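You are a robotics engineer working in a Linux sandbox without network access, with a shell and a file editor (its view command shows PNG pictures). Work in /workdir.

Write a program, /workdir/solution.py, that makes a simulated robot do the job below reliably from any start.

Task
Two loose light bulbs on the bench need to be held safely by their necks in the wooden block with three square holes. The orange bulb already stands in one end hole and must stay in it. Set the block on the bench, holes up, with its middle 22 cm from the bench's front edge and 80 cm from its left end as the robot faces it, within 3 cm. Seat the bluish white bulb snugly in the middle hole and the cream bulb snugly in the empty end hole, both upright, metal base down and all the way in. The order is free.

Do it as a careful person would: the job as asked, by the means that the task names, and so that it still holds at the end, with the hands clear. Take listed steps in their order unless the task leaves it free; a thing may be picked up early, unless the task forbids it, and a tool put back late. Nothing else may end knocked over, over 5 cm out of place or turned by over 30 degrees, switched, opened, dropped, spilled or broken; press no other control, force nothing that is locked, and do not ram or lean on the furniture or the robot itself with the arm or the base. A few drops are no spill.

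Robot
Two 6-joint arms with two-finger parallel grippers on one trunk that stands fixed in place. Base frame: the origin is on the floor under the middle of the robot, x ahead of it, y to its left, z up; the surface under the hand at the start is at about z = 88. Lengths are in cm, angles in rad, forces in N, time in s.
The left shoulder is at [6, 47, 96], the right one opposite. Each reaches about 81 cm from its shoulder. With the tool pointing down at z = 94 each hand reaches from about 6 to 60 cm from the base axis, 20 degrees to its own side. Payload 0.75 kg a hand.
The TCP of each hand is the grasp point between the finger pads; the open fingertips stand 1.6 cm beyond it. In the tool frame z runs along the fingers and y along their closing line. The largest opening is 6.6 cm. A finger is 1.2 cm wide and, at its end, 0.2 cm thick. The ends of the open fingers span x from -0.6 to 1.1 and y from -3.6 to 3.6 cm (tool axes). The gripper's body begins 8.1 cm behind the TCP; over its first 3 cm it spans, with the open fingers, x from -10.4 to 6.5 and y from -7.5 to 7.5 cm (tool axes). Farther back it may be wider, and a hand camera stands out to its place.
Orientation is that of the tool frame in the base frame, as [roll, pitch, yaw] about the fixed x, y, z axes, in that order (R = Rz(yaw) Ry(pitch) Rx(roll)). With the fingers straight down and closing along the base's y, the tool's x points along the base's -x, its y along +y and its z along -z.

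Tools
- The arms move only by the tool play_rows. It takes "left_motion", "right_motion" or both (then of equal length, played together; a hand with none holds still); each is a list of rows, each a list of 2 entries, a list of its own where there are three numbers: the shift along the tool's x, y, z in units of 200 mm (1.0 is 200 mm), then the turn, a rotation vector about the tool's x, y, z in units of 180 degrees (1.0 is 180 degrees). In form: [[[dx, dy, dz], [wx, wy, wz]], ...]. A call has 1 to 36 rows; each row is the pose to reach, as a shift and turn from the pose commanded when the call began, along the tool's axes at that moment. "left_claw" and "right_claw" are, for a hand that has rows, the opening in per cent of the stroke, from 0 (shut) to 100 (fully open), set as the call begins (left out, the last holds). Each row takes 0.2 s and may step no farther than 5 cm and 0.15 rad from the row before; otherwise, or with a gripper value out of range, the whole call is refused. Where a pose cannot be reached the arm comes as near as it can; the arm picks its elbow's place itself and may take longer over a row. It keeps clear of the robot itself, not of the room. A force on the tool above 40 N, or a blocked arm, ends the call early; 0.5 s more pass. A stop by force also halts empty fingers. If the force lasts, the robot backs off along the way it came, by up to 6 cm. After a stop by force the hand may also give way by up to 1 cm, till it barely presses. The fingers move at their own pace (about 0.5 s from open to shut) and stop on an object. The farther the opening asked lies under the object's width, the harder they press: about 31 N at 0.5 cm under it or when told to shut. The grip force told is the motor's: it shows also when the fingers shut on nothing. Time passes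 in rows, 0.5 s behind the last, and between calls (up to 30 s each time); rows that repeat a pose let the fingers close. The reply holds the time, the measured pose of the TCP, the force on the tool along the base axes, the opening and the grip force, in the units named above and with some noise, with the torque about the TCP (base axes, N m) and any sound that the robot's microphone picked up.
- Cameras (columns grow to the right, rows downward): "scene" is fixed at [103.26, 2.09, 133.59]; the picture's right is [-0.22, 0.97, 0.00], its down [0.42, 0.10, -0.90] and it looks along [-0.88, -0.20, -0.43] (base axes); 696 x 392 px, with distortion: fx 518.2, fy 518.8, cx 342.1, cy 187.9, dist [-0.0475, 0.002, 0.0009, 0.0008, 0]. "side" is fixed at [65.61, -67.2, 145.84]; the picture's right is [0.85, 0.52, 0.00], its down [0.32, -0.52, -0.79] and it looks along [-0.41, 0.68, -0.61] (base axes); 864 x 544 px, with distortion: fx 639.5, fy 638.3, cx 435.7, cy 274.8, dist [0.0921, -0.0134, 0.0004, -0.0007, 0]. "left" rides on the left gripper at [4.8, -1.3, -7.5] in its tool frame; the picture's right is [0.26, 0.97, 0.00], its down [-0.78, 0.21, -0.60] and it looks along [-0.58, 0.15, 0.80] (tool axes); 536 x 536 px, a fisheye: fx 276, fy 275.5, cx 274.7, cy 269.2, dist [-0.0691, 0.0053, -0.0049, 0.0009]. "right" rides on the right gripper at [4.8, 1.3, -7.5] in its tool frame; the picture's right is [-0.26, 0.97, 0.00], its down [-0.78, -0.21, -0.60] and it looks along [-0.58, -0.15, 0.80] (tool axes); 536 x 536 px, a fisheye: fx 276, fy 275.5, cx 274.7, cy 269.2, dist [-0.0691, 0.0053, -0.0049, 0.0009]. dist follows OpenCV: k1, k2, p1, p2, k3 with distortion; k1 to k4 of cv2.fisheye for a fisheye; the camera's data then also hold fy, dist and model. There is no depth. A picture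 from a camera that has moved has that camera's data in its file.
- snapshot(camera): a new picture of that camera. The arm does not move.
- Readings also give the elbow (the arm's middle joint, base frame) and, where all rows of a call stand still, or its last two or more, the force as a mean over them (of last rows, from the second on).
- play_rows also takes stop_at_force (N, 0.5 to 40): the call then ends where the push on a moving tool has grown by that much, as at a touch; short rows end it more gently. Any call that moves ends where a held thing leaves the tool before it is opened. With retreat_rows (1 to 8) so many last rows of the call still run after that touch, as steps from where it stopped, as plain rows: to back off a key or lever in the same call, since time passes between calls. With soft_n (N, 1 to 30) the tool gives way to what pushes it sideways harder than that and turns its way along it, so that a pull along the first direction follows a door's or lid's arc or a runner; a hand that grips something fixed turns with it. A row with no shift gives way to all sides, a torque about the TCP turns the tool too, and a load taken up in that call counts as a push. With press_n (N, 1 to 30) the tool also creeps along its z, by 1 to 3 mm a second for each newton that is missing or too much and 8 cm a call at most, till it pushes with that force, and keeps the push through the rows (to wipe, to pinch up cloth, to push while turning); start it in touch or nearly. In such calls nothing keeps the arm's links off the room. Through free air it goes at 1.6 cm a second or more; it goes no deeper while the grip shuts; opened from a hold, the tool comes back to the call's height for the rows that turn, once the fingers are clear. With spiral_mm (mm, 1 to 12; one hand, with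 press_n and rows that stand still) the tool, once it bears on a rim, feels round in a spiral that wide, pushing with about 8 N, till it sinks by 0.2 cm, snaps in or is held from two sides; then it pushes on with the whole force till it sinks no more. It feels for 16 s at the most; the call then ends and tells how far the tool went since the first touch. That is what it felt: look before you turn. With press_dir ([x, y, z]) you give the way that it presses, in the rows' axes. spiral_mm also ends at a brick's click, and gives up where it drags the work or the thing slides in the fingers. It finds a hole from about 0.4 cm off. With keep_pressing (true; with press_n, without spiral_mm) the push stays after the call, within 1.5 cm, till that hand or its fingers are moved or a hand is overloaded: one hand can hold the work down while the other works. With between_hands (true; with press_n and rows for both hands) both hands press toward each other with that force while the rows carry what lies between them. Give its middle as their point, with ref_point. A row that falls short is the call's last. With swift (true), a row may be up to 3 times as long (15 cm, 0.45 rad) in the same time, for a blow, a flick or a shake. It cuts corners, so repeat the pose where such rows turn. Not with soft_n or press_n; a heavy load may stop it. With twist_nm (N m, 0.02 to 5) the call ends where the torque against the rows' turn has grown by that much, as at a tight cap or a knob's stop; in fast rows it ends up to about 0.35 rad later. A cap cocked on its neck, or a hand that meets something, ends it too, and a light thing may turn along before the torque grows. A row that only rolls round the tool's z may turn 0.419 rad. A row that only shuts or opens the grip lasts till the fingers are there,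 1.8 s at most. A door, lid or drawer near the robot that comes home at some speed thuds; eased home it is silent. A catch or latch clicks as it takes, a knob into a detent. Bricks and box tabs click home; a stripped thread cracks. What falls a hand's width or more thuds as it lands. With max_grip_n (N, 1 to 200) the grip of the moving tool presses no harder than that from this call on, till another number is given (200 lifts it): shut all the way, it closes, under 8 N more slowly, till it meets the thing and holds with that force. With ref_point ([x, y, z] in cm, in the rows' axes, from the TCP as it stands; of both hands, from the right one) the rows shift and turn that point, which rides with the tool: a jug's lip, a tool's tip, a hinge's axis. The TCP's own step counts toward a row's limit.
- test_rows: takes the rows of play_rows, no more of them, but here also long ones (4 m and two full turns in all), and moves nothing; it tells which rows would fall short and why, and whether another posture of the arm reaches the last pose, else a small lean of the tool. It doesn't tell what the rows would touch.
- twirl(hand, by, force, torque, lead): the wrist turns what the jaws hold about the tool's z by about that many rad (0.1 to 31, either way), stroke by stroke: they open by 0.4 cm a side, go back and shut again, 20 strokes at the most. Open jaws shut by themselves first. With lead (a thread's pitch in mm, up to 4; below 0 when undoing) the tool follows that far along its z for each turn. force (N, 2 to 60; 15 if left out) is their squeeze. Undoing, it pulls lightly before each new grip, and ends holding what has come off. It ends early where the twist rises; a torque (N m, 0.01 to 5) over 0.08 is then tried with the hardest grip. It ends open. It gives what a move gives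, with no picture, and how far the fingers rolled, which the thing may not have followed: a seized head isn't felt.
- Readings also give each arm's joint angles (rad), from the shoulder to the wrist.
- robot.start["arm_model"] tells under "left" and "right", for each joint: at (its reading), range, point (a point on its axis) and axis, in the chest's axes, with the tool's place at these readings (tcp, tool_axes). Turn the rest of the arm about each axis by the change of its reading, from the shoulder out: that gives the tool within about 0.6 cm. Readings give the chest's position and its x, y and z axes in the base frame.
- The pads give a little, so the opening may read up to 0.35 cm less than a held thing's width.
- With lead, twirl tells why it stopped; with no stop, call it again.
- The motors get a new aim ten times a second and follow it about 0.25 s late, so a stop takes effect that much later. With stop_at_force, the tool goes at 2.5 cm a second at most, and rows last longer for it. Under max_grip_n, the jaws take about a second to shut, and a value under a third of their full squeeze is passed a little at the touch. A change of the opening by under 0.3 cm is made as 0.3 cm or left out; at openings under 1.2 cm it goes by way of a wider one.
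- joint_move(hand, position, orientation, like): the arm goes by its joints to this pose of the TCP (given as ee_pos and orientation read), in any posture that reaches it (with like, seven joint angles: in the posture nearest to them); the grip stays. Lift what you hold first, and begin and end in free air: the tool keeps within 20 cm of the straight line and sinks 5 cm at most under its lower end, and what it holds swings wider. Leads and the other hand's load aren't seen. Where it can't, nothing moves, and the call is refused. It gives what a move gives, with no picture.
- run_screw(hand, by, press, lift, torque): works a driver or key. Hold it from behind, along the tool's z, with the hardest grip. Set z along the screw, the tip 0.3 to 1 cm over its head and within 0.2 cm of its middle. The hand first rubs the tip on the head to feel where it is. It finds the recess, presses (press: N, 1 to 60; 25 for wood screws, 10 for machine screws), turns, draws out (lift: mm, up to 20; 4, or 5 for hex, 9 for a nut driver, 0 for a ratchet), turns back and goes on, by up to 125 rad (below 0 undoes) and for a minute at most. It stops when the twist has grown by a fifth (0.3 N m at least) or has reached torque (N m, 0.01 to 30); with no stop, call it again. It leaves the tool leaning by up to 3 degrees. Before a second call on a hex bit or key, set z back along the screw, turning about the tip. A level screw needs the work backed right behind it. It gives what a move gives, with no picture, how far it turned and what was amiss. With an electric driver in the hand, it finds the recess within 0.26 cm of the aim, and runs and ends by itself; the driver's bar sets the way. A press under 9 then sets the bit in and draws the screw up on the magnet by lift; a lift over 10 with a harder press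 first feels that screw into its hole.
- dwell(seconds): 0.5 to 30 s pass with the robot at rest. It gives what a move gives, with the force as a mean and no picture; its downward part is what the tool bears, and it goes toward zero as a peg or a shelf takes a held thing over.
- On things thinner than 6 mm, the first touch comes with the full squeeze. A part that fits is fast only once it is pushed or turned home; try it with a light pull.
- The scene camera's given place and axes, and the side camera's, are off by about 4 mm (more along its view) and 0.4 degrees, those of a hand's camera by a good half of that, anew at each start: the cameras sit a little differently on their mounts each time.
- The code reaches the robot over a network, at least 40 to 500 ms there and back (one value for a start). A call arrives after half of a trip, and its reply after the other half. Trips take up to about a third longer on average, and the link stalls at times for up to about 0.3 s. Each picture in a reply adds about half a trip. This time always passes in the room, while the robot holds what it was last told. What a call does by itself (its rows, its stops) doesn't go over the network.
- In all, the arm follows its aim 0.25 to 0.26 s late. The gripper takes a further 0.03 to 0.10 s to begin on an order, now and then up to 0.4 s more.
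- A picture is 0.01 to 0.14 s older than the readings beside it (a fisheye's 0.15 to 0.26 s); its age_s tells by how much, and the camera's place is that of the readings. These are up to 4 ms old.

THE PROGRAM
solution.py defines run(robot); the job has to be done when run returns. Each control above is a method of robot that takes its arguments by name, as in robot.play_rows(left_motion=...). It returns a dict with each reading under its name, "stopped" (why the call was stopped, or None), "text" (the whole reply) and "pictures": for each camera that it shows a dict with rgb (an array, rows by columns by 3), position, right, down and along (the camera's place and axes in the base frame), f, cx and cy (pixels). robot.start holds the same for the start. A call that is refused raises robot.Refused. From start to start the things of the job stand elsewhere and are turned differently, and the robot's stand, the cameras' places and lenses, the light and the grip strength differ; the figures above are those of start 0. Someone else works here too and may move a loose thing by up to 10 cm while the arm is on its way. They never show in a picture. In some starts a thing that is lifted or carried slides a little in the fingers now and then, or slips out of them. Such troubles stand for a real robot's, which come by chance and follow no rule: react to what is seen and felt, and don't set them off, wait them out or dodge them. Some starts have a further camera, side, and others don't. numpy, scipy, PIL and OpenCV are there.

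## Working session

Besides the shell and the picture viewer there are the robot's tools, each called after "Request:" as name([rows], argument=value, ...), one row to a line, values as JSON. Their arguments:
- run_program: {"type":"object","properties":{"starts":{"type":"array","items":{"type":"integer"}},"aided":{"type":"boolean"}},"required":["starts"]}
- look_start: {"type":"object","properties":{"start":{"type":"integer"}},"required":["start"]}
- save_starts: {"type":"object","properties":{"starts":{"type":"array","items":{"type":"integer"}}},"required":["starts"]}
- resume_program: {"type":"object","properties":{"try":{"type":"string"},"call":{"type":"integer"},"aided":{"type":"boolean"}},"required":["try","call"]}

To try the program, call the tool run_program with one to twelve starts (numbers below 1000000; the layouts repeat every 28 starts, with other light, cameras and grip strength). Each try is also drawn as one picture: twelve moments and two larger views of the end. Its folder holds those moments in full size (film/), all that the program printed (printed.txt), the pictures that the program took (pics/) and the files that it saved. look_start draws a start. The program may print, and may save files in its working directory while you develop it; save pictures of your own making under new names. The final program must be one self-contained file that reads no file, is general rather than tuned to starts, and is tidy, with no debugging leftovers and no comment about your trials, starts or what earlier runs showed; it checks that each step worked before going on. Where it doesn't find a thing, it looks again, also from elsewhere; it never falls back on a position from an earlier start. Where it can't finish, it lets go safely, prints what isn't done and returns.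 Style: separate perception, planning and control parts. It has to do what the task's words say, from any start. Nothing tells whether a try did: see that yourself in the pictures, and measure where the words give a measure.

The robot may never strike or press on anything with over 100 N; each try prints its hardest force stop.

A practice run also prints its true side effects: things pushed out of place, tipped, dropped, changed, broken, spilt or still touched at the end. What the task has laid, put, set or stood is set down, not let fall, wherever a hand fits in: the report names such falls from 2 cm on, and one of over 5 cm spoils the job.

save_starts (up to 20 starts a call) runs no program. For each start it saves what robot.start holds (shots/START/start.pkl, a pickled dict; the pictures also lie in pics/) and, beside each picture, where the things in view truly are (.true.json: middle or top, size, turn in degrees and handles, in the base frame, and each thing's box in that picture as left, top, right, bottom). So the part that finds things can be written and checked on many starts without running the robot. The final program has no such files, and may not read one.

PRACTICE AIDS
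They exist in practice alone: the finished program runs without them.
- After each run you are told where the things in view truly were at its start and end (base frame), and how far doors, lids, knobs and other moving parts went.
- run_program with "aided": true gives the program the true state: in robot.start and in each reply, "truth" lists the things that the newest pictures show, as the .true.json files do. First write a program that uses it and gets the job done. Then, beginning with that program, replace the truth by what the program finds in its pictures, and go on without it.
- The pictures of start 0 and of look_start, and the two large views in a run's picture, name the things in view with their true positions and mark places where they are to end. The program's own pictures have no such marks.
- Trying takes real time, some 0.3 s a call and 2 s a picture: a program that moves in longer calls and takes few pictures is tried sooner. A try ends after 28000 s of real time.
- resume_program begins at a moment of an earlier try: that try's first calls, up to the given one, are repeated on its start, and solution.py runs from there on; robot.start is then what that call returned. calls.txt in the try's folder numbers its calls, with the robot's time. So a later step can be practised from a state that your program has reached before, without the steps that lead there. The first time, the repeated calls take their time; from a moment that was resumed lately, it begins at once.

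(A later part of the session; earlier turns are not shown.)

Request:
run_program(starts=[53,54,56,57,59,60,61,62], aided=true)

```text
start 53: the program ran to its end; ended at 485 s after 230 calls; force stops 0; side effects: none; picture: runs/021_start53/film.png
truly, at the start (base frame, cm): bulb holding block middle [52.6, -16.9, 89.4], turned 90.0 degrees; repair bench top top [63.0, -15.0, 88.0], turned -90.0 degrees; daylight bulb middle [46.0, 17.4, 93.3], turned -84.0 degrees; middle bulb block hole top [52.6, -16.9, 88.5], turned 90.0 degrees; warm white bulb middle [41.5, -23.0, 93.3], turned 116.0 degrees; right bulb block hole top [52.6, -24.9, 88.5], turned 90.0 degrees; amber bulb middle [52.6, -8.9, 93.8], turned 90.0 degrees; cable lug middle [60.0, -22.8, 88.6], turned 99.0 degrees; battery drawer middle [41.9, -15.0, 75.7], slid to 0.0 (shut 0.0, open 36.0); cartridge fuse middle [59.0, 3.6, 89.0], turned 78.0 degrees; cable lug middle [64.5, -21.6, 88.6], turned 92.0 degrees; sleeved wire splice middle [62.5, -47.0, 88.3], turned 85.0 degrees; cartridge fuse middle [60.0, -6.4, 89.0], turned 98.0 degrees; voltage test pen middle [58.5, 19.9, 88.8], turned -90.0 degrees; cable lug middle [69.0, -20.4, 88.6], turned 85.0 degrees; voltage test pen switch middle [58.5, 24.8, 89.9], turned to -20.0 degrees (shut -20.0, open 20.0)
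truly, at the end (base frame, cm): bulb holding block middle [47.2, -5.5, 89.4], turned 75.0 degrees; repair bench top top [63.0, -15.0, 88.0], turned -90.0 degrees; daylight bulb middle [47.3, -5.5, 93.8], turned 71.0 degrees; middle bulb block hole top [47.2, -5.5, 88.5], turned 75.0 degrees; warm white bulb middle [45.2, -13.3, 93.8], turned 101.0 degrees; right bulb block hole top [45.1, -13.2, 88.5], turned 75.0 degrees; penlight cell middle [40.0, 51.0, 88.6], turned 170.0 degrees; remote battery bay spring contact middle [41.6, 58.0, 90.8], slid to -0.0 (shut 0.0, open 0.8); guest room remote middle [44.0, 58.0, 89.2], turned -90.0 degrees; guest room remote power key middle [50.8, 58.0, 89.9], slid to -0.0 (shut 0.0, open 0.3); guest room smoke alarm test key middle [58.5, 45.0, 91.1], slid to -0.0 (shut 0.0, open 0.3); remote tester switch middle [47.2, 67.5, 91.9], turned to -20.0 degrees (shut -20.0, open 20.0); sponge middle [36.0, 69.5, 89.6]; smoke alarm battery bay spring contact middle [63.2, 42.5, 92.1], slid to -0.0 (shut 0.0, open 0.6); guest room smoke alarm middle [62.0, 45.0, 89.9], turned -90.0 degrees; hand tool drawer middle [41.9, 41.0, 75.7], slid to 0.0 (shut 0.0, open 36.0)
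truly, parts that move: battery drawer slides from 0 (shut) to 360 (open) mm: 0 at the start, 0 to 0 on the way, 0 at the end; voltage test pen switch turns from -20 (shut) to 20 (open) degrees: -20 at the start, -20 to -20 on the way, -20 at the end; guest room smoke alarm test key slides from 0 (shut) to 3 (open) mm: -0 at the start, -0 to -0 on the way, -0 at the end; smoke alarm battery bay spring contact slides from 0 (shut) to 6 (open) mm: -0 at the start, -0 to -0 on the way, -0 at the end; guest room hair dryer reset key slides from 0 (shut) to 3 (open) mm: -0 at the start, -0 to -0 on the way, -0 at the end; remote battery bay spring contact slides from 0 (shut) to 8 (open) mm: -0 at the start, -0 to -0 on the way, -0 at the end; guest room remote power key slides from 0 (shut) to 3 (open) mm: -0 at the start, -0 to -0 on the way, -0 at the end; remote tester switch turns from -20 (shut) to 20 (open) degrees: -20 at the start, -20 to -20 on the way, -20 at the end
Planning anew: a move was stopped (injected slip).
Planning anew: there is no free way for the arm.
Planning anew: there is no free way for the arm.
Done: the bulbs are seated and the block is at its place.

start 54: the program ran to its end; ended at 308 s after 157 calls; force stops 0; side effects: none; picture: runs/021_start54/film.png
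truly, at the start (base frame, cm): bulb holding block middle [60.9, -9.4, 89.4], turned 90.0 degrees; repair bench top top [68.0, -5.0, 88.0], turned -90.0 degrees; daylight bulb middle [46.2, 16.7, 93.3], turned -102.0 degrees; middle bulb block hole top [60.9, -9.4, 88.5], turned 90.0 degrees; warm white bulb middle [49.0, -21.8, 93.3], turned 34.0 degrees; right bulb block hole top [60.9, -17.4, 88.5], turned 90.0 degrees; amber bulb middle [60.9, -1.4, 93.8], turned 90.0 degrees; battery drawer middle [46.9, -5.0, 75.7], slid to 0.0 (shut 0.0, open 36.0); cable lug middle [68.5, -16.4, 88.6], turned 99.0 degrees; cartridge fuse middle [68.5, 0.0, 89.0], turned 98.0 degrees
truly, at the end (base frame, cm): bulb holding block middle [52.1, 4.3, 89.4], turned 76.0 degrees; repair bench top top [68.0, -5.0, 88.0], turned -90.0 degrees; daylight bulb middle [52.3, 4.4, 93.8], turned -144.0 degrees; middle bulb block hole top [52.1, 4.3, 88.5], turned 76.0 degrees; warm white bulb middle [50.3, -3.5, 93.8], turned -25.0 degrees; right bulb block hole top [50.1, -3.4, 88.5], turned 76.0 degrees; penlight cell middle [45.0, 61.0, 88.6], turned 170.0 degrees; remote battery bay spring contact middle [46.6, 68.0, 90.8], slid to -0.0 (shut 0.0, open 0.8); guest room remote middle [49.0, 68.0, 89.2], turned -90.0 degrees; left hinge screw head middle [34.0, -75.5, 93.5], turned to 0.0 degrees (shut 0.0, open 360.0); guest room smoke alarm test key middle [63.5, 55.0, 91.1], slid to -0.0 (shut 0.0, open 0.3); left hinge screw middle [34.0, -75.5, 92.2], slid to 0.0 (shut 0.0, open 1.6); amber bulb middle [54.1, 12.1, 93.8], turned 76.0 degrees; guest room remote power key middle [55.8, 68.0, 89.9], slid to -0.0 (shut 0.0, open 0.3); smoke alarm battery bay spring contact middle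 [68.2, 52.5, 92.1], slid to -0.0 (shut 0.0, open 0.6); dead battery tub middle [59.7, -66.5, 91.8], turned 90.0 degrees
truly, parts that move: battery drawer slides from 0 (shut) to 360 (open) mm: 0 at the start, 0 to 0 on the way, 0 at the end; left hinge screw head turns from 0 (shut) to 360 (open) degrees: 0 at the start, 0 to 0 on the way, 0 at the end; left hinge screw slides from 0 (shut) to 16 (open) mm: 0 at the start, 0 to 0 on the way, 0 at the end; terminal drawer slides from 0 (shut) to 360 (open) mm: 0 at the start, 0 to 0 on the way, 0 at the end; middle hinge screw head turns from 0 (shut) to 360 (open) degrees: 0 at the start, 0 to 0 on the way, 0 at the end; middle hinge screw slides from 0 (shut) to 16 (open) mm: 0 at the start, 0 to 0 on the way, 0 at the end; voltage test pen switch turns from -20 (shut) to 20 (open) degrees: -20 at the start, -20 to -20 on the way, -20 at the end; remote battery bay spring contact slides from 0 (shut) to 8 (open) mm: -0 at the start, -0 to -0 on the way, -0 at the end
Planning anew: a move was stopped (injected slip).
Done: the bulbs are seated and the block is at its place.

start 56: the program ran to its end; ended at 309 s after 176 calls; force stops 0; side effects: none; picture: runs/021_start56/film.png
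truly, at the start (base frame, cm): bulb holding block middle [52.4, -17.2, 89.4], turned 90.0 degrees; repair bench top top [63.0, -15.0, 88.0], turned -90.0 degrees; daylight bulb middle [39.7, -0.8, 93.3], turned -15.0 degrees; middle bulb block hole top [52.4, -17.2, 88.5], turned 90.0 degrees; warm white bulb middle [37.6, -27.9, 93.3], turned -86.0 degrees; right bulb block hole top [52.4, -25.2, 88.5], turned 90.0 degrees; amber bulb middle [52.4, -9.2, 93.8], turned 90.0 degrees; cable lug middle [60.0, -22.7, 88.6], turned 99.0 degrees; battery drawer middle [41.9, -15.0, 75.7], slid to 0.0 (shut 0.0, open 36.0); cartridge fuse middle [59.0, 3.7, 89.0], turned 78.0 degrees; cable lug middle [64.5, -21.5, 88.6], turned 92.0 degrees; cartridge fuse middle [60.0, -6.3, 89.0], turned 98.0 degrees; sleeved wire splice middle [62.5, -47.0, 88.3], turned 85.0 degrees; voltage test pen middle [58.5, 20.0, 88.8], turned -90.0 degrees; cable lug middle [69.0, -20.3, 88.6], turned 85.0 degrees; voltage test pen switch middle [58.5, 24.9, 89.9], turned to -20.0 degrees (shut -20.0, open 20.0)
truly, at the end (base frame, cm): bulb holding block middle [47.2, -5.3, 89.4], turned 90.0 degrees; repair bench top top [63.0, -15.0, 88.0], turned -90.0 degrees; daylight bulb middle [47.2, -5.4, 93.8], turned -35.0 degrees; middle bulb block hole top [47.2, -5.3, 88.5], turned 90.0 degrees; warm white bulb middle [47.2, -13.3, 93.8], turned 37.0 degrees; right bulb block hole top [47.3, -13.3, 88.5], turned 90.0 degrees; penlight cell middle [40.0, 51.0, 88.6], turned 170.0 degrees; remote battery bay spring contact middle [41.6, 58.0, 90.8], slid to -0.0 (shut 0.0, open 0.8); guest room remote middle [44.0, 58.0, 89.2], turned -90.0 degrees; guest room remote power key middle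 [50.8, 58.0, 89.9], slid to -0.0 (shut 0.0, open 0.3); guest room smoke alarm test key middle [58.5, 45.0, 91.1], slid to -0.0 (shut 0.0, open 0.3); remote tester switch middle [47.2, 67.5, 91.9], turned to -20.0 degrees (shut -20.0, open 20.0); sponge middle [36.0, 69.5, 89.6]; smoke alarm battery bay spring contact middle [63.2, 42.5, 92.1], slid to -0.0 (shut 0.0, open 0.6); guest room smoke alarm middle [62.0, 45.0, 89.9], turned -90.0 degrees; sleeved wire splice middle [62.5, -47.0, 88.3], turned 85.0 degrees
truly, parts that move: battery drawer slides from 0 (shut) to 360 (open) mm: 0 at the start, 0 to 0 on the way, 0 at the end; voltage test pen switch turns from -20 (shut) to 20 (open) degrees: -20 at the start, -20 to -20 on the way, -20 at the end; fuse tester switch turns from -20 (shut) to 20 (open) degrees: -20 at the start, -20 to -20 on the way, -20 at the end; remote battery bay spring contact slides from 0 (shut) to 8 (open) mm: -0 at the start, -0 to -0 on the way, -0 at the end; guest room remote power key slides from 0 (shut) to 3 (open) mm: -0 at the start, -0 to -0 on the way, -0 at the end; remote tester switch turns from -20 (shut) to 20 (open) degrees: -20 at the start, -20 to -20 on the way, -20 at the end; hand tool drawer slides from 0 (shut) to 360 (open) mm: 0 at the start, 0 to 0 on the way, 0 at the end; guest room smoke alarm test key slides from 0 (shut) to 3 (open) mm: -0 at the start, -0 to -0 on the way, -0 at the end
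Planning anew: a move was stopped (injected slip).
Planning anew: the bulb has slid in the fingers.
Done: the bulbs are seated and the block is at its place.

start 57: the program ran to its end; ended at 417 s after 198 calls; force stops 0; side effects: none; picture: runs/021_start57/film.png
truly, at the start (base frame, cm): bulb holding block middle [45.8, -7.2, 89.4], turned 90.0 degrees; daylight bulb middle [43.0, 21.3, 93.3], turned 131.0 degrees; middle bulb block hole top [45.8, -7.2, 88.5], turned 90.0 degrees; warm white bulb middle [32.8, -24.1, 93.3], turned 81.0 degrees; right bulb block hole top [45.8, -15.2, 88.5], turned 90.0 degrees; amber bulb middle [45.8, 0.8, 93.8], turned 90.0 degrees; cable lug middle [56.5, -16.4, 88.6], turned 99.0 degrees; cable lug middle [61.0, -15.2, 88.6], turned 92.0 degrees; cartridge fuse middle [56.5, 0.0, 89.0], turned 98.0 degrees; cartridge fuse middle [55.5, 10.0, 89.0], turned 78.0 degrees; cable lug middle [65.5, -14.0, 88.6], turned 85.0 degrees; sleeved wire splice middle [62.5, -37.0, 88.3], turned 85.0 degrees; battery drawer middle [41.9, -5.0, 75.7], slid to 0.0 (shut 0.0, open 36.0); voltage test pen middle [55.0, 26.3, 88.8], turned -90.0 degrees; fuse tester switch middle [64.0, -0.5, 91.5], turned to -20.0 degrees (shut -20.0, open 20.0); voltage test pen switch middle [55.0, 31.2, 89.9], turned to -20.0 degrees (shut -20.0, open 20.0)
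truly, at the end (base frame, cm): bulb holding block middle [47.3, 4.8, 89.4], turned 74.0 degrees; repair bench top top [63.0, -5.0, 88.0], turned -90.0 degrees; daylight bulb middle [47.1, 4.8, 93.8], turned 73.0 degrees; middle bulb block hole top [47.3, 4.8, 88.5], turned 74.0 degrees; warm white bulb middle [46.6, -2.1, 93.9], turned 164.0 degrees; right bulb block hole top [45.2, -2.9, 88.5], turned 74.0 degrees; penlight cell middle [40.0, 61.0, 88.6], turned 170.0 degrees; voltage test pen switch middle [55.0, 31.2, 89.9], turned to -20.0 degrees (shut -20.0, open 20.0); voltage test pen middle [55.0, 26.3, 88.8], turned -90.0 degrees; guest room remote middle [44.0, 68.0, 89.2], turned -90.0 degrees; sleeved wire splice middle [62.5, -37.0, 88.3], turned 85.0 degrees; amber bulb middle [49.5, 12.6, 93.8], turned 74.0 degrees; left hinge screw head middle [29.0, -75.5, 93.5], turned to 0.0 degrees (shut 0.0, open 360.0); dead battery tub middle [54.7, -66.5, 91.8], turned 90.0 degrees; guest room smoke alarm middle [62.0, 55.0, 89.9], turned -90.0 degrees; left hinge screw middle [29.0, -75.5, 92.2], slid to 0.0 (shut 0.0, open 1.6)
truly, parts that move: battery drawer slides from 0 (shut) to 360 (open) mm: 0 at the start, 0 to 0 on the way, 0 at the end; fuse tester switch turns from -20 (shut) to 20 (open) degrees: -20 at the start, -20 to -20 on the way, -20 at the end; voltage test pen switch turns from -20 (shut) to 20 (open) degrees: -20 at the start, -20 to -20 on the way, -20 at the end; left hinge screw head turns from 0 (shut) to 360 (open) degrees: 0 at the start, 0 to 0 on the way, 0 at the end; left hinge screw slides from 0 (shut) to 16 (open) mm: 0 at the start, 0 to 0 on the way, 0 at the end; guest room smoke alarm test key slides from 0 (shut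) to 3 (open) mm: -0 at the start, -0 to -0 on the way, -0 at the end; guest room hair dryer reset key slides from 0 (shut) to 3 (open) mm: -0 at the start, -0 to -0 on the way, -0 at the end; hand tool drawer slides from 0 (shut) to 360 (open) mm: 0 at the start, 0 to 0 on the way, 0 at the end
Planning anew: a move was stopped (injected slip).
Planning anew: not seen where expected: cream.
Planning anew: not seen where expected: cream.
Planning anew: not seen where expected: cream.
Planning anew: not seen where expected: cream.
Planning anew: not seen where expected: cream.
Planning anew: not seen where expected: cream.
Not done, or not seen to be done: the last check.

start 59: the program ran to its end; ended at 324 s after 159 calls; force stops 0; side effects: none; picture: runs/021_start59/film.png
truly, at the start (base frame, cm): bulb holding block middle [50.5, -16.3, 89.4], turned 90.0 degrees; repair bench top top [63.0, -5.0, 88.0], turned -90.0 degrees; daylight bulb middle [35.4, 26.3, 93.3], turned 119.0 degrees; middle bulb block hole top [50.5, -16.3, 88.5], turned 90.0 degrees; warm white bulb middle [31.9, -19.5, 93.3], turned 49.0 degrees; right bulb block hole top [50.5, -24.3, 88.5], turned 90.0 degrees; amber bulb middle [50.5, -8.3, 93.8], turned 90.0 degrees; battery drawer middle [41.9, -5.0, 75.7], slid to 0.0 (shut 0.0, open 36.0); cable lug middle [63.5, -16.4, 88.6], turned 99.0 degrees; cartridge fuse middle [62.5, 10.0, 89.0], turned 78.0 degrees; cartridge fuse middle [63.5, 0.0, 89.0], turned 98.0 degrees; sleeved wire splice middle [62.5, -37.0, 88.3], turned 85.0 degrees; cable lug middle [68.0, -15.2, 88.6], turned 92.0 degrees; voltage test pen middle [62.0, 26.3, 88.8], turned -90.0 degrees; voltage test pen switch middle [62.0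, 31.2, 89.9], turned to -20.0 degrees (shut -20.0, open 20.0)
truly, at the end (base frame, cm): bulb holding block middle [47.3, 4.7, 89.4], turned 74.0 degrees; repair bench top top [63.0, -5.0, 88.0], turned -90.0 degrees; daylight bulb middle [47.4, 4.7, 93.8], turned 46.0 degrees; middle bulb block hole top [47.3, 4.7, 88.5], turned 74.0 degrees; warm white bulb middle [45.2, -2.8, 93.8], turned 98.0 degrees; right bulb block hole top [45.1, -3.0, 88.5], turned 74.0 degrees; penlight cell middle [40.0, 61.0, 88.6], turned 170.0 degrees; remote battery bay spring contact middle [41.6, 68.0, 90.8], slid to -0.0 (shut 0.0, open 0.8); guest room smoke alarm test key middle [58.5, 55.0, 91.1], slid to -0.0 (shut 0.0, open 0.3); guest room remote middle [44.0, 68.0, 89.2], turned -90.0 degrees; smoke alarm battery bay spring contact middle [63.2, 52.5, 92.1], slid to -0.0 (shut 0.0, open 0.6); sleeved wire splice middle [62.5, -37.0, 88.3], turned 85.0 degrees; amber bulb middle [49.4, 12.4, 93.8], turned 74.0 degrees; voltage test pen switch middle [62.0, 31.2, 89.9], turned to -20.0 degrees (shut -20.0, open 20.0); left hinge screw head middle [29.0, -75.5, 93.5], turned to 0.0 degrees (shut 0.0, open 360.0); dead battery tub middle [54.7, -66.5, 91.8], turned 90.0 degrees
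truly, parts that move: battery drawer slides from 0 (shut) to 360 (open) mm: 0 at the start, 0 to 0 on the way, 0 at the end; voltage test pen switch turns from -20 (shut) to 20 (open) degrees: -20 at the start, -20 to -20 on the way, -20 at the end; left hinge screw head turns from 0 (shut) to 360 (open) degrees: 0 at the start, 0 to 0 on the way, 0 at the end; left hinge screw slides from 0 (shut) to 16 (open) mm: 0 at the start, 0 to 0 on the way, 0 at the end; terminal drawer slides from 0 (shut) to 360 (open) mm: 0 at the start, 0 to 0 on the way, 0 at the end; hand tool drawer slides from 0 (shut) to 360 (open) mm: 0 at the start, 0 to 0 on the way, 0 at the end; guest room smoke alarm test key slides from 0 (shut) to 3 (open) mm: -0 at the start, -0 to -0 on the way, -0 at the end; remote battery bay spring contact slides from 0 (shut) to 8 (open) mm: -0 at the start, -0 to -0 on the way, -0 at the end
Planning anew: a move was stopped (injected slip).
Done: the bulbs are seated and the block is at its place.

start 60: the program ran to its end; ended at 306 s after 136 calls; force stops 0; side effects: none; picture: runs/021_start60/film.png
truly, at the start (base frame, cm): bulb holding block middle [43.4, -7.4, 89.4], turned 90.0 degrees; repair bench top top [63.0, 5.0, 88.0], turned -90.0 degrees; daylight bulb middle [38.2, 14.0, 93.3], turned 172.0 degrees; middle bulb block hole top [43.4, -7.4, 88.5], turned 90.0 degrees; warm white bulb middle [33.8, -13.4, 93.3], turned 51.0 degrees; right bulb block hole top [43.4, -15.4, 88.5], turned 90.0 degrees; amber bulb middle [43.4, 0.6, 93.8], turned 90.0 degrees; cartridge fuse middle [55.4, 10.0, 89.0], turned 98.0 degrees; cartridge fuse middle [54.4, 20.0, 89.0], turned 78.0 degrees; cable lug middle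 [55.4, -6.4, 88.6], turned 99.0 degrees; battery drawer middle [41.9, 5.0, 75.7], slid to 0.0 (shut 0.0, open 36.0); cable lug middle [59.9, -5.2, 88.6], turned 92.0 degrees; fuse tester switch middle [62.9, 9.5, 91.5], turned to -20.0 degrees (shut -20.0, open 20.0); fuse tester middle [65.4, 14.0, 90.0], turned -90.0 degrees; voltage test pen middle [53.9, 36.3, 88.8], turned -90.0 degrees; cable lug middle [64.4, -4.0, 88.6], turned 85.0 degrees
truly, at the end (base frame, cm): bulb holding block middle [47.1, 15.4, 89.4], turned 76.0 degrees; repair bench top top [63.0, 5.0, 88.0], turned -90.0 degrees; daylight bulb middle [47.1, 15.5, 93.8], turned -129.0 degrees; middle bulb block hole top [47.1, 15.4, 88.5], turned 76.0 degrees; warm white bulb middle [44.9, 7.6, 93.8], turned 26.0 degrees; right bulb block hole top [45.1, 7.7, 88.5], turned 76.0 degrees; left hinge screw head middle [29.0, -65.5, 93.5], turned to 0.0 degrees (shut 0.0, open 360.0); amber bulb middle [49.1, 23.2, 93.8], turned 75.0 degrees; voltage test pen switch middle [53.9, 41.2, 89.9], turned to -20.0 degrees (shut -20.0, open 20.0); left hinge screw middle [29.0, -65.5, 92.2], slid to 0.0 (shut 0.0, open 1.6); voltage test pen middle [53.9, 36.3, 88.8], turned -90.0 degrees; dead battery tub middle [54.7, -56.5, 91.8], turned 90.0 degrees; middle hinge screw head middle [29.0, -71.0, 93.5], turned to 0.0 degrees (shut 0.0, open 360.0); middle hinge screw middle [29.0, -71.0, 92.2], slid to 0.0 (shut 0.0, open 1.6); penlight cell middle [40.0, 71.0, 88.6], turned 170.0 degrees; terminal drawer middle [41.9, -51.0, 75.7], slid to 0.0 (shut 0.0, open 36.0)
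truly, parts that move: battery drawer slides from 0 (shut) to 360 (open) mm: 0 at the start, 0 to 0 on the way, 0 at the end; fuse tester switch turns from -20 (shut) to 20 (open) degrees: -20 at the start, -20 to -20 on the way, -20 at the end; left hinge screw head turns from 0 (shut) to 360 (open) degrees: 0 at the start, 0 to 0 on the way, 0 at the end; left hinge screw slides from 0 (shut) to 16 (open) mm: 0 at the start, 0 to 0 on the way, 0 at the end; middle hinge screw head turns from 0 (shut) to 360 (open) degrees: 0 at the start, 0 to 0 on the way, 0 at the end; middle hinge screw slides from 0 (shut) to 16 (open) mm: 0 at the start, 0 to 0 on the way, 0 at the end; terminal drawer slides from 0 (shut) to 360 (open) mm: 0 at the start, 0 to 0 on the way, 0 at the end; voltage test pen switch turns from -20 (shut) to 20 (open) degrees: -20 at the start, -20 to -20 on the way, -20 at the end
Planning anew: a move was stopped (injected slip).
Planning anew: not seen where expected: bluish.
Done: the bulbs are seated and the block is at its place.

start 61: the program ran to its end; ended at 435 s after 249 calls; force stops 0; side effects: none; picture: runs/021_start61/film.png
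truly, at the start (base frame, cm): bulb holding block middle [48.8, -20.8, 89.4], turned 90.0 degrees; repair bench top top [63.0, -15.0, 88.0], turned -90.0 degrees; daylight bulb middle [42.4, 10.8, 93.3], turned -9.0 degrees; middle bulb block hole top [48.8, -20.8, 88.5], turned 90.0 degrees; warm white bulb middle [34.6, -27.5, 93.3], turned -18.0 degrees; right bulb block hole top [48.8, -28.8, 88.5], turned 90.0 degrees; amber bulb middle [48.8, -12.8, 93.8], turned 90.0 degrees; cable lug middle [60.0, -23.5, 88.6], turned 99.0 degrees; cartridge fuse middle [59.0, 2.9, 89.0], turned 78.0 degrees; sleeved wire splice middle [62.5, -47.0, 88.3], turned 85.0 degrees; cable lug middle [64.5, -22.3, 88.6], turned 92.0 degrees; cartridge fuse middle [60.0, -7.1, 89.0], turned 98.0 degrees; battery drawer middle [41.9, -15.0, 75.7], slid to 0.0 (shut 0.0, open 36.0); sleeved wire splice middle [67.0, -48.0, 88.3], turned 94.0 degrees; voltage test pen middle [58.5, 19.2, 88.8], turned -90.0 degrees; cable lug middle [69.0, -21.1, 88.6], turned 85.0 degrees
truly, at the end (base frame, cm): bulb holding block middle [47.1, -6.0, 89.4], turned 90.0 degrees; repair bench top top [63.0, -15.0, 88.0], turned -90.0 degrees; daylight bulb middle [47.1, -6.0, 93.8], turned 34.0 degrees; middle bulb block hole top [47.1, -6.0, 88.5], turned 90.0 degrees; warm white bulb middle [47.2, -14.1, 93.8], turned 81.0 degrees; right bulb block hole top [47.2, -14.0, 88.5], turned 90.0 degrees; penlight cell middle [40.0, 51.0, 88.6], turned 170.0 degrees; remote battery bay spring contact middle [41.6, 58.0, 90.8], slid to -0.0 (shut 0.0, open 0.8); guest room remote middle [44.0, 58.0, 89.2], turned -90.0 degrees; guest room remote power key middle [50.8, 58.0, 89.9], slid to -0.0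 (shut 0.0, open 0.3); guest room smoke alarm test key middle [58.5, 45.0, 91.1], slid to -0.0 (shut 0.0, open 0.3); remote tester switch middle [47.2, 67.5, 91.9], turned to -20.0 degrees (shut -20.0, open 20.0); sponge middle [36.0, 69.5, 89.6]; smoke alarm battery bay spring contact middle [63.2, 42.5, 92.1], slid to -0.0 (shut 0.0, open 0.6); guest room smoke alarm middle [62.0, 45.0, 89.9], turned -90.0 degrees; hand tool drawer middle [41.9, 41.0, 75.7], slid to 0.0 (shut 0.0, open 36.0)
truly, parts that move: battery drawer slides from 0 (shut) to 360 (open) mm: 0 at the start, 0 to 0 on the way, 0 at the end; voltage test pen switch turns from -20 (shut) to 20 (open) degrees: -20 at the start, -20 to -20 on the way, -20 at the end; fuse tester switch turns from -20 (shut) to 20 (open) degrees: -20 at the start, -20 to -20 on the way, -20 at the end; guest room smoke alarm test key slides from 0 (shut) to 3 (open) mm: -0 at the start, -0 to -0 on the way, -0 at the end; smoke alarm battery bay spring contact slides from 0 (shut) to 6 (open) mm: -0 at the start, -0 to -0 on the way, -0 at the end; guest room hair dryer reset key slides from 0 (shut) to 3 (open) mm: -0 at the start, -0 to -0 on the way, -0 at the end; hand tool drawer slides from 0 (shut) to 360 (open) mm: 0 at the start, 0 to 0 on the way, 0 at the end; remote tester switch turns from -20 (shut) to 20 (open) degrees: -20 at the start, -20 to -20 on the way, -20 at the end
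Planning anew: a move was stopped (injected slip).
Done: the bulbs are seated and the block is at its place.

start 62: the program ran to its end; ended at 497 s after 243 calls; force stops 0; side effects: none; picture: runs/021_start62/film.png
truly, at the start (base frame, cm): bulb holding block middle [56.4, -25.5, 89.4], turned 90.0 degrees; repair bench top top [68.0, -15.0, 88.0], turned -90.0 degrees; daylight bulb middle [52.6, 16.3, 93.3], turned -157.0 degrees; middle bulb block hole top [56.4, -25.5, 88.5], turned 90.0 degrees; warm white bulb middle [44.5, -27.5, 93.3], turned 55.0 degrees; right bulb block hole top [56.4, -33.5, 88.5], turned 90.0 degrees; amber bulb middle [56.4, -17.5, 93.8], turned 90.0 degrees; battery drawer middle [46.9, -15.0, 75.7], slid to 0.0 (shut 0.0, open 36.0); cable lug middle [69.4, -26.4, 88.6], turned 99.0 degrees; cartridge fuse middle [68.4, 0.0, 89.0], turned 78.0 degrees
truly, at the end (base frame, cm): bulb holding block middle [52.2, -5.0, 89.4], turned 90.0 degrees; repair bench top top [68.0, -15.0, 88.0], turned -90.0 degrees; daylight bulb middle [52.2, -4.9, 93.8], turned -10.0 degrees; middle bulb block hole top [52.2, -5.0, 88.5], turned 90.0 degrees; warm white bulb middle [52.4, -13.0, 93.8], turned 57.0 degrees; right bulb block hole top [52.2, -13.0, 88.5], turned 90.0 degrees; penlight cell middle [45.0, 51.0, 88.6], turned 170.0 degrees; remote battery bay spring contact middle [46.6, 58.0, 90.8], slid to -0.0 (shut 0.0, open 0.8); guest room remote middle [49.0, 58.0, 89.2], turned -90.0 degrees; guest room remote power key middle [55.8, 58.0, 89.9], slid to -0.0 (shut 0.0, open 0.3); sponge middle [41.0, 69.5, 89.6]; guest room smoke alarm test key middle [63.5, 45.0, 91.1], slid to -0.0 (shut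 0.0, open 0.3); remote tester switch middle [52.2, 67.5, 91.9], turned to -20.0 degrees (shut -20.0, open 20.0); smoke alarm battery bay spring contact middle [68.2, 42.5, 92.1], slid to -0.0 (shut 0.0, open 0.6); guest room smoke alarm middle [67.0, 45.0, 89.9], turned -90.0 degrees; remote tester middle [55.0, 69.0, 89.7], turned -90.0 degrees
truly, parts that move: battery drawer slides from 0 (shut) to 360 (open) mm: 0 at the start, 0 to 0 on the way, 0 at the end; voltage test pen switch turns from -20 (shut) to 20 (open) degrees: -20 at the start, -20 to -20 on the way, -20 at the end; guest room smoke alarm test key slides from 0 (shut) to 3 (open) mm: -0 at the start, -0 to -0 on the way, -0 at the end; guest room hair dryer reset key slides from 0 (shut) to 3 (open) mm: -0 at the start, -0 to -0 on the way, -0 at the end; smoke alarm battery bay spring contact slides from 0 (shut) to 6 (open) mm: -0 at the start, -0 to -0 on the way, -0 at the end; hand tool drawer slides from 0 (shut) to 360 (open) mm: 0 at the start, 0 to 0 on the way, 0 at the end; remote battery bay spring contact slides from 0 (shut) to 8 (open) mm: -0 at the start, -0 to -0 on the way, -0 at the end; guest room remote power key slides from 0 (shut) to 3 (open) mm: -0 at the start, -0 to -0 on the way, -0 at the end
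Planning anew: a move was stopped (stopped in row 1 (left hand): the held thing left the tool; the commanded pose is now the measured one).
Planning anew: a move was stopped (injected slip).
Done: the bulbs are seated and the block is at its place.
```

```bash
cd /workdir; python3 summ.py '021_*' | grep -v '^  '; for s in 53 54 56 59 60 61 62; do echo == $s; grep -A9 INJECT runs/021_start$s/log.txt | grep -E "INJECT|look|PLAN" | sed 's/ J\[.*//' | cut -c1-200; done; echo == 57;  grep -A42 INJECT runs/021_start57/log.txt | sed 's/ J\[.*//' | cut -c1-200
```

```text
021_start53 t0 goal[0.2, -0.5] yaw75 z[93.8, 93.8, 93.8] hi[4, 4] LPDLP!LPL!L!LPC
021_start54 t0 goal[0.1, -0.7] yaw76 z[93.8, 93.8, 93.8] hi[4, 5] LP!LPDLPC
021_start56 t0 goal[0.2, -0.3] yaw90 z[93.8, 93.8, 93.8] hi[5, 5] LPLP!LP!PDC
021_start57 t417 goal[0.3, -0.2] yaw74 z[93.8, 93.9, 93.8] hi[4, 4] DLPLP!CL!L!L!L!L!L!G
021_start59 t0 goal[0.3, -0.3] yaw74 z[93.8, 93.8, 93.8] hi[4, 5] DLPLP!LPC
021_start60 t0 goal[0.1, 0.4] yaw76 z[93.8, 93.8, 93.8] hi[4, 5] LP!DL!LPC
021_start61 t0 goal[0.1, -1.0] yaw90 z[93.8, 93.8, 93.8] hi[4, 5] DLPLP!DLPLPDC
021_start62 t0 goal[0.2, 0.0] yaw90 z[93.8, 93.8, 93.8] hi[4, 4] LP!LPLPLP!LPDC
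== 53
[116   212] INJECT slip 1.944701150341705 [-1.7 1.0 -3.8]
[120   218]   look left 5.9s bl?[45.5 -4.5 96.1]e[-12.4 12.3 5.7]L78 cr[45.1 -13.2 93.8]e[-0.1 0.1 0.0] bl[47.2 -5.5 89.4]y74e[0.0 -0.0 0.0]-1 or[49.4 2.2 93.8]e[0.1 -0.1 0.0] 
[121   218]   look scene 5.1s bl[58.2 -16.7 90.3]l78e[0.3 0.1 -0.1]L78 cr[45.1 -13.2 93.8]e[-0.1 0.1 0.0] bl[47.2 -5.5 89.4]y75e[0.0 -0.0 0.0]-0 or[49.4 2.2 93.8]e[0.1 -0.1 0.0] 
[122   218]   look side 1.0s bl[58.0 -16.8 90.3]l78e[0.1 0.0 -0.1]L78 cr[45.1 -13.2 93.8]e[-0.1 0.1 0.0] bl[47.2 -5.5 89.4]y75e[0.0 0.0 0.0]-0 or[49.3 2.2 93.8]e[0.0 -0.1 0.0] 
== 54
[ 41    98] INJECT slip 1.9690850320180198 [-1.9 -0.4 -4.5]
[ 45   105]   look right 1.1s bl[60.9 -9.3 89.4]y90e[-0.0 0.1 0.0]-0 or[60.9 -1.3 93.8]e[0.0 0.1 0.0] cr[59.3 -18.0 96.1]e[-0.1 0.1 0.0] 
[ 46   105]   look scene 1.4s bl[60.8 -9.3 89.4]y90e[-0.1 0.1 0.0]-0 or[60.9 -1.3 93.8]e[-0.0 0.1 0.0] bl[46.2 16.9 93.3]e[-0.0 0.2 0.0] cr[59.3 -18.1 96.1]e[-0.1 0.0 0.0] 
[ 47   105]   look side 1.4s bl[60.8 -9.3 89.4]y90e[-0.1 0.1 0.0]-0 or[60.9 -1.3 93.8]e[-0.0 0.1 0.0] bl[46.1 16.9 93.3]e[-0.1 0.2 0.0] cr[59.3 -18.0 96.1]e[-0.1 0.1 0.0] 
[ 47   105] PLAN 18.4s right cream c2.5 take [59.6 -17.9 98.6] az18 tilt45 to [60.8 -17.3 96.3] | right block c4.7 take [59.6 -17.3 90.8] az-0 tilt51 to [52.1 4.6 88.0] | left bluish c4.5 take [46.3 1
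== 56
[ 84   150] INJECT slip 1.6080276241826073 [-1.7 0.0 -4.5]
[ 88   156]   look right 7.1s bl[52.1 -17.3 89.4]y90e[-0.3 -0.1 0.0]-0 bl[52.1 -17.3 93.8]e[-0.3 -0.0 0.0] cr?[50.4 -25.3 96.1]e[-1.5 11.9 5.7]L78 
[ 89   156]   look scene 5.9s bl[52.1 -17.3 89.4]y90e[-0.3 -0.1 0.0]-0 or[52.1 -9.3 93.8]e[-0.3 -0.1 0.0] bl[52.1 -17.3 93.8]e[-0.3 -0.0 0.0] cr[38.3 -48.6 90.3]l77e[-0.8 -0.7 -0.1]L78 
[ 90   156]   look side 1.3s bl[52.1 -17.3 89.4]y90e[-0.3 -0.1 0.0]-0 or[52.1 -9.3 93.8]e[-0.3 -0.1 0.0] bl[52.1 -17.3 93.8]e[-0.3 -0.0 0.0] cr[38.7 -48.1 90.3]l77e[-0.4 -0.2 -0.1]L78 
[ 90   156] PLAN 0.5s right cream c4.2 take [36.1 -48.0 90.6] az-20 tilt23 to [52.1 -25.3 96.3] | right block c2.5 take [52.1 -26.5 90.8] az90 tilt51 to [47.0 -5.4 88.0]
== 59
[114   243] INJECT slip 2.1256130931352235 [-1.1 -1.6 -4.3]
[118   252]   look right 0.2s bl[47.4 4.8 89.4]y74e[0.1 0.1 0.0]+0 cr[44.3 -4.4 96.1]e[0.2 0.1 0.0] 
[119   252]   look scene 1.1s bl[47.4 4.8 89.4]y74e[0.1 0.1 0.0]+0 or[49.6 12.5 93.8]e[0.2 0.1 0.0] bl[47.4 4.8 93.8]e[0.0 0.1 0.0] cr[44.2 -4.3 96.1]e[0.1 0.2 0.0] 
[120   252]   look side 1.1s bl[47.4 4.8 89.4]y74e[0.1 0.1 0.0]+0 or[49.6 12.5 93.8]e[0.2 0.1 0.0] bl[47.4 4.8 93.8]e[0.0 0.1 0.0] cr[44.2 -4.4 96.1]e[0.1 0.1 0.0] 
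[120   252] PLAN 0.1s right cream c2.3 take [44.3 -4.1 98.6] az72 tilt45 to [45.3 -2.9 96.3]
== 60
[ 40    89] INJECT slip 0.6255993050163146 [-0.5 0.2 -4.1]
[ 44    98]   look right 5.5s bl[43.4 -7.5 89.4]y90e[0.0 -0.1 0.0]+0 cr[43.4 -15.5 93.8]e[0.2 0.0 0.0] 
[ 45    98]   look scene 1.0s bl[43.4 -7.5 89.4]y90e[0.0 -0.1 0.0]+0 or[43.4 0.5 93.8]e[-0.0 -0.1 0.0] cr[43.4 -15.5 93.8]e[0.2 -0.0 0.0] bl[38.1 13.9 93.3]e[-0.1 -0.1 0.0] 
[ 46    98]   look side 1.0s bl[43.4 -7.5 89.4]y90e[-0.0 -0.1 0.0]+0 or[43.4 0.5 93.8]e[-0.0 -0.1 0.0] cr[43.4 -15.5 93.8]e[0.2 0.0 0.0] bl[38.1 13.9 93.3]e[-0.1 -0.1 0.0] 
[ 46    98] PLAN 0.9s right block c3.3 take [43.4 -16.7 90.8] az90 tilt51 to [47.0 15.3 88.0] | left bluish c4.0 take [38.2 13.7 95.8] az-66 tilt35 to [47.0 15.3 96.3]
== 61
[109   187] INJECT slip 1.9836239882211593 [-1.7 -0.6 -4.4]
[113   194]   look right 6.0s bl[47.2 -6.1 89.4]y89e[0.0 0.1 0.0]-0 bl[47.2 -6.1 93.8]e[0.1 0.1 0.0] cr[54.0 -18.1 90.3]l78e[0.0 0.0 -0.1]L78 
[114   194]   look scene 0.9s bl[47.3 -6.1 89.4]y89e[0.1 0.1 0.0]-0 or[47.4 1.9 93.8]e[0.1 0.1 0.0] bl[47.3 -6.1 93.8]e[0.2 0.1 0.0] cr[54.0 -18.1 90.3]l78e[-0.0 0.0 -0.1]L78 
[115   194]   look side 1.3s bl[47.2 -6.1 89.4]y89e[0.0 0.1 0.0]-0 or[47.4 1.9 93.8]e[0.1 0.1 0.0] bl[47.2 -6.1 93.8]e[0.1 0.1 0.0] cr[54.0 -18.1 90.3]l78e[0.0 -0.0 -0.1]L78 
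[115   194] PLAN 19.0s left block c2.6 take [47.4 3.1 90.8] az-91 tilt51 to [43.2 1.0 88.0] | right cream c5.8 take [54.0 -15.3 90.8] az73 tilt45 to [35.2 -20.0 90.8] | right block c2.2 take [43.0 -8.
== 62
[151   332] INJECT slip 1.841923456093698 [-1.7 0.4 -4.4]
[155   339]   look right 4.1s bl[56.3 -25.7 89.4]y90e[-0.1 -0.2 0.0]-0 cr[63.2 -44.1 90.3]l78e[-0.2 -0.3 0.0]L78 bl[56.3 -25.7 93.8]e[-0.1 -0.3 0.0] 
[156   339]   look scene 0.8s bl[56.3 -25.7 89.4]y90e[-0.1 -0.2 0.0]-0 or[56.3 -17.7 93.8]e[-0.1 -0.2 0.0] cr[63.2 -44.1 90.3]l77e[-0.2 -0.3 -0.0]L78 bl[56.3 -25.7 93.8]e[-0.1 -0.3 0.0] 
[157   339]   look side 0.7s bl[56.3 -25.7 89.4]y90e[-0.1 -0.2 0.0]-0 or[56.3 -17.7 93.8]e[-0.1 -0.2 0.0] cr[63.3 -44.0 90.3]l77e[-0.1 -0.2 -0.0]L78 bl[56.3 -25.7 93.8]e[-0.1 -0.3 0.0] 
[157   339] PLAN 0.5s right cream c2.6 take [61.3 -45.6 90.6] az39 tilt33 to [56.3 -33.7 96.3] | right block c2.8 take [56.3 -34.9 90.8] az90 tilt51 to [52.1 -5.3 88.0]
== 57
[113   191] INJECT slip 0.784025330311503 [-0.4 -0.9 -4.3]
[114   193]    jaws right 6.57 F[-12 -8 -1]
[114   193] TROUBLE a move was stopped (injected slip)
[114   193] RECOVER
[114   193] LET_GO
[115   195]    jaws right 6.57 F[-10 -8 -0]
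[117   197]   look right 5.7s bl[47.4 4.7 89.4]y74e[0.1 -0.1 0.0]+0 cr[47.9 -1.2 93.3]e[1.3 0.9 -0.6]L24 bl[47.4 4.7 93.8]e[0.3 -0.1 0.0] 
[118   197]   look scene 1.2s bl[47.4 4.8 89.4]y74e[0.1 -0.0 0.0]+0 or[49.6 12.4 93.8]e[0.1 -0.2 0.0] cr[45.2 -2.9 93.8]e[-1.4 -0.8 -0.1]L24 bl[47.4 4.8 93.8]e[0.3 -0.0 0.0] 
[119   197]   look side 5.6s bl[47.4 4.7 89.4]y74e[0.1 -0.1 0.0]+0 or[49.5 12.4 93.8]e[0.0 -0.2 0.0] bl[47.4 4.7 93.8]e[0.3 -0.1 0.0] 
[119   197] CHECK_RESULT
[121   213]    moved right [38.7 -6.8 106.2] az54 tilt40 miss[0.07 0.05 -0.07] F[1 1 -8]
[122   213]   look right 7.1s bl[47.3 4.7 89.4]y74e[0.0 -0.1 0.0]+0 or[49.5 12.4 93.8]e[0.0 -0.2 0.0] bl[47.3 4.7 93.8]e[0.2 -0.1 0.0] 
[125   228]    moved left [39.2 13.0 108.0] az-47 tilt30 miss[-0.06 0.13 -0.06] F[-3 1 -9]
[126   228]   look left 8.2s bl[47.3 4.7 89.4]y74e[0.0 -0.1 0.0]+0 or[49.5 12.4 93.8]e[0.0 -0.2 0.0] bl[47.3 4.7 93.8]e[0.2 -0.1 0.0] 
[128   240]   look scene 4.9s bl[47.3 4.7 89.4]y74e[0.0 -0.1 0.0]+0 or[49.5 12.4 93.8]e[0.0 -0.2 0.0] bl[47.3 4.7 93.8]e[0.2 -0.1 0.0] 
[129   240]   look side 5.9s bl[47.3 4.7 89.4]y74e[0.0 -0.1 0.0]+0 or[49.5 12.4 93.8]e[0.0 -0.2 0.0] cr[47.2 -1.4 93.3]e[0.6 0.7 -0.6]L24 bl[47.3 4.7 93.8]e[0.2 -0.1 0.0] 
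[129   240] RESULT goal [47.2 4.8 88.0] block [47.3 4.7 88.0]
[129   240] PLAN 0.1s right cream c2.6 take [47.3 -1.1 95.8] az78 tilt45 to [45.2 -3.0 96.3]
[129   240] LIFT_BULB
[129   240] TAKE
[132   259]    moved right [46.7 -6.2 104.8] az78 tilt48 miss[0.04 -0.12 0.12] F[13 8 1]
[133   259]   look right 0.9s bl[47.3 4.7 89.4]y74e[0.0 -0.1 0.0]-0 cr[47.5 -1.4 93.3]e[0.9 0.7 -0.6]L24 bl[47.3 4.7 93.8]e[0.2 -0.1 0.0] 
[135   262]    moved right [47.5 -6.5 101.8] az78 tilt48 miss[-0.08 0.06 0.01] F[1 1 6]
[136   262]   look right 4.3s bl[47.3 4.7 89.4]y74e[0.0 -0.1 0.0]-0 
[137   262]   look right 4.9s bl[47.3 4.7 89.4]y74e[0.0 -0.1 0.0]-0 
[138   262]   look scene 0.8s bl[47.3 4.7 89.4]y74e[0.0 -0.1 0.0]-0 or[49.5 12.4 93.8]e[0.0 -0.2 0.0] cr[45.1 -3.0 93.8]e[-1.5 -0.9 -0.1]L24 bl[47.3 4.7 93.8]e[0.2 -0.1 0.0] 
[138   262] TROUBLE not seen where expected: cream
[138   262] RECOVER
[140   274]   look scene 4.3s bl[47.3 4.7 89.4]y74e[0.0 -0.1 0.0]-0 or[49.5 12.4 93.8]e[0.0 -0.2 0.0] bl[47.3 4.7 93.8]e[0.2 -0.1 0.0] 
[141   274]   look side 5.1s bl[47.3 4.7 89.4]y74e[0.0 -0.1 0.0]+0 or[49.5 12.4 93.8]e[0.0 -0.2 0.0] cr[47.2 -1.4 93.3]e[0.6 0.7 -0.6]L24 bl[47.3 4.7 93.8]e[0.2 -0.1 0.0] 
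[141   274] PLAN 0.1s right cream c2.6 take [47.3 -1.1 95.8] az78 tilt45 to [45.2 -3.0 96.3]
[141   274] LIFT_BULB
[141   274] TAKE
[143   286]    moved right [46.9 -6.3 105.1] az79 tilt48 miss[0.09 0.02 -0.15] F[-9 -8 -0]
[144   286]   look right 1.2s bl[47.3 4.7 89.4]y74e[0.0 -0.1 0.0]-0 or[49.5 12.4 93.8]e[0.0 -0.2 0.0] cr[47.5 -1.4 93.3]e[0.9 0.7 -0.6]L24 bl[47.3 4.7 93.8]e[0.2 -0.1 0.0] 
[146   290]    moved right [47.3 -6.4 101.2] az79 tilt47 miss[0.11 0.05 0.63] F[18 13 1]
[147   290]   look right 4.8s bl[47.3 4.7 89.4]y74e[0.0 -0.1 0.0]-0 
[148   290]   look right 4.1s bl[47.3 4.7 89.4]y74e[0.0 -0.1 0.0]+0 bl[47.3 4.7 93.8]e[0.2 -0.1 0.0] 
[149   290]   look scene 0.8s bl[47.3 4.7 89.4]y74e[0.0 -0.1 0.0]+0 or[49.5 12.4 93.8]e[0.0 -0.2 0.0] cr[45.1 -3.0 93.8]e[-1.5 -0.9 -0.1]L24 bl[47.3 4.7 93.8]e[0.2 -0.1 0.0] 
[149   290] TROUBLE not seen where expected: cream
[149   290] RECOVER
[151   302]   look scene 3.3s bl[47.3 4.7 89.4]y74e[0.0 -0.1 0.0]-0 or[49.5 12.4 93.8]e[0.0 -0.2 0.0] bl[47.3 4.7 93.8]e[0.2 -0.1 0.0] 
[152   302]   look side 4.5s bl[47.3 4.7 89.4]y74e[0.0 -0.1 0.0]+0 or[49.5 12.4 93.8]e[0.0 -0.2 0.0] cr[47.3 -1.4 93.3]e[0.7 0.7 -0.6]L24 bl[47.3 4.7 93.8]e[0.2 -0.1 0.0] 
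```

```bash
cd /workdir; grep -A70 INJECT runs/021_start53/log.txt | grep -E "PLAN|TROUBLE|LET_GO|jaws|TAKE" | cut -c1-330;  grep -B6 -m1 "no free way" runs/021_start53/log.txt | sed 's/ J\[.*//' | cut -c1-250; echo; grep -B9 -A9 -m1 STOPPED runs/021_start62/log.txt | sed 's/ J\[.*inhand/ inhand/' | cut -c1-250
```

```text
[117   214]    jaws left 6.6 F[-6 10 0]
[117   214] TROUBLE a move was stopped (injected slip)
[117   214] LET_GO
[118   215]    jaws left 6.6 F[-5 9 1]
[122   218] PLAN 75.5s right bluish c6.8 take [55.5 -17.3 90.6] az12 tilt23 to [47.2 -28.0 95.8]
[122   218] TAKE
[144   303]    jaws right 5.33 F[6 2 -0]
[148   309] PLAN 16.8s right bluish c3.7 take None to [35.2 -28.0 95.8] | right bluish c5.2 take [35.3 -28.2 95.9] az-66 tilt62 to [47.1 -5.5 96.3]
[162   349] LET_GO
[163   353]    jaws right 6.6 F[4 1 0]
[166   356] PLAN 0.9s right bluish c5.2 take [35.5 -28.1 95.9] az-66 tilt62 to [47.2 -5.5 96.3]
[166   356] TAKE
[166   356] TROUBLE there is no free way for the arm
[168   356] PLAN 1.1s right bluish c5.2 take [35.5 -28.1 95.9] az-66 tilt62 to [47.2 -5.5 96.3]
[168   356] TAKE
[168   356] TROUBLE there is no free way for the arm
[170   356] PLAN 1.3s right bluish c5.4 take [35.7 -27.8 95.8] az6 tilt45 to [47.2 -5.5 96.3]
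[170   356] TAKE
[184   406]    jaws right 5.33 F[-6 -5 0]
[163   353]    jaws right 6.6 F[4 1 0]
[165   356]   look right 0.7s bl[35.2 -27.9 93.3]e[-0.4 -0.1 0.0] cr[45.0 -13.2 93.8]e[-0.2 0.1 0.0] bl[47.1 -5.5 89.4]y74e[-0.1 -0.0 0.0]-1 
[166   356]   look scene 2.8s bl[35.3 -27.9 93.3]e[-0.3 -0.1 0.0] cr[45.0 -13.2 93.8]e[-0.2 0.1 0.0] bl[47.2 -5.5 89.4]y75e[-0.0 -0.0 0.0]-0 
[166   356] PLAN 0.9s right bluish c5.2 take [35.5 -28.1 95.9] az-66 tilt62 to [47.2 -5.5 96.3]
[166   356] LIFT_BULB
[166   356] TAKE
[166   356] TROUBLE there is no free way for the arm

[ 28    81]   look left 0.1s bl[52.6 16.2 93.3]e[0.0 -0.1 0.0]  J[1.5 0.2 0.0 -3.6 0.7 -1.7] flex[-0.0 0.0 0.1]
[ 30    85]    moved left [51.8 16.3 96.6] az-59 tilt43 miss[-0.12 0.13 -0.10] F[-17 8 -2]
[ 32    87]    moved left [52.2 15.2 95.2] az-59 tilt43 miss[0.04 0.12 0.02] F[-16 9 1]
[ 33    90]    jaws left 5.28 F[-15 6 -0]
[ 34    90]   look left 0.1s bl[52.6 16.2 93.3]e[-0.0 0.0 0.0]  inhand[0.31 0.03 -0.33] ax[-0.71 0.00 -0.70]
[ 36    94]    moved left [52.3 15.0 96.7] az-59 tilt43 miss[0.03 0.14 0.04] F[-2 0 -11]
[ 37    94]   look left 0.2s bl[52.5 16.1 94.9]l1e[-0.1 0.0 0.1]  inhand[0.30 0.03 -0.41] ax[-0.71 0.00 -0.70]
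[ 37    94] PLAN 13.9s left bluish c3.6 take None to [40.3 -4.0 95.8] | right bluish c2.5 take [40.4 -3.8 95.8] az54 tilt35 to [56.4 -25.5 96.3] | right cream c2.4 take [44.8 -27.4 95.8] az48 tilt35 to [56.4 -33.5 96.3] | right block c2.8 take [56.4 
[ 37    94] PUT_BULB
[ 38   109]    STOPPED stopped in row 1 (left hand): the held thing left the tool; the commanded pose is now the measured one
[ 38   109] TROUBLE a move was stopped (stopped in row 1 (left hand): the held thing left the tool; the commanded pose is now the measured one)
[ 38   109] RECOVER
[ 38   109] LET_GO
[ 39   112]    jaws left 6.61 F[-4 2 -2]
[ 41   115]   look left 4.6s bl[50.6 14.0 90.3]l78e[-0.0 -0.1 -0.1]L78  J[1.5 0.2 0.0 -3.6 0.7 -1.7] flex[-0.0 0.0 0.0]
[ 42   115]   look scene 1.3s bl[56.4 -25.6 89.4]y90e[0.0 -0.1 0.0]-0 or[56.4 -17.6 93.8] cr[44.5 -27.6 93.3]e[0.0 -0.1 0.0] bl[50.5 14.0 90.3]l78e[-0.1 -0.1 -0.1]L78 
[ 43   115]   look side 1.2s bl[56.4 -25.6 89.4]y90e[-0.0 -0.1 0.0]-0 or[56.4 -17.6 93.8] cr[44.6 -27.6 93.3]e[0.1 -0.1 0.0] bl[50.6 14.1 90.3]l77e[-0.0 -0.0 -0.1]L78 
[ 43   115] PLAN 16.0s left bluish c3.9 take [49.0 16.1 90.6] az-52 tilt33 to [40.3 -4.0 95.8] | right bluish c2.5 take [40.4 -3.8 95.8] az54 tilt35 to [56.4 -25.6 96.3] | right cream c2.4 take [44.8 -27.4 95.8] az48 tilt35 to [56.4 -33.6 96.3] | rig
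[ 43   115] LIFT_BULB
```

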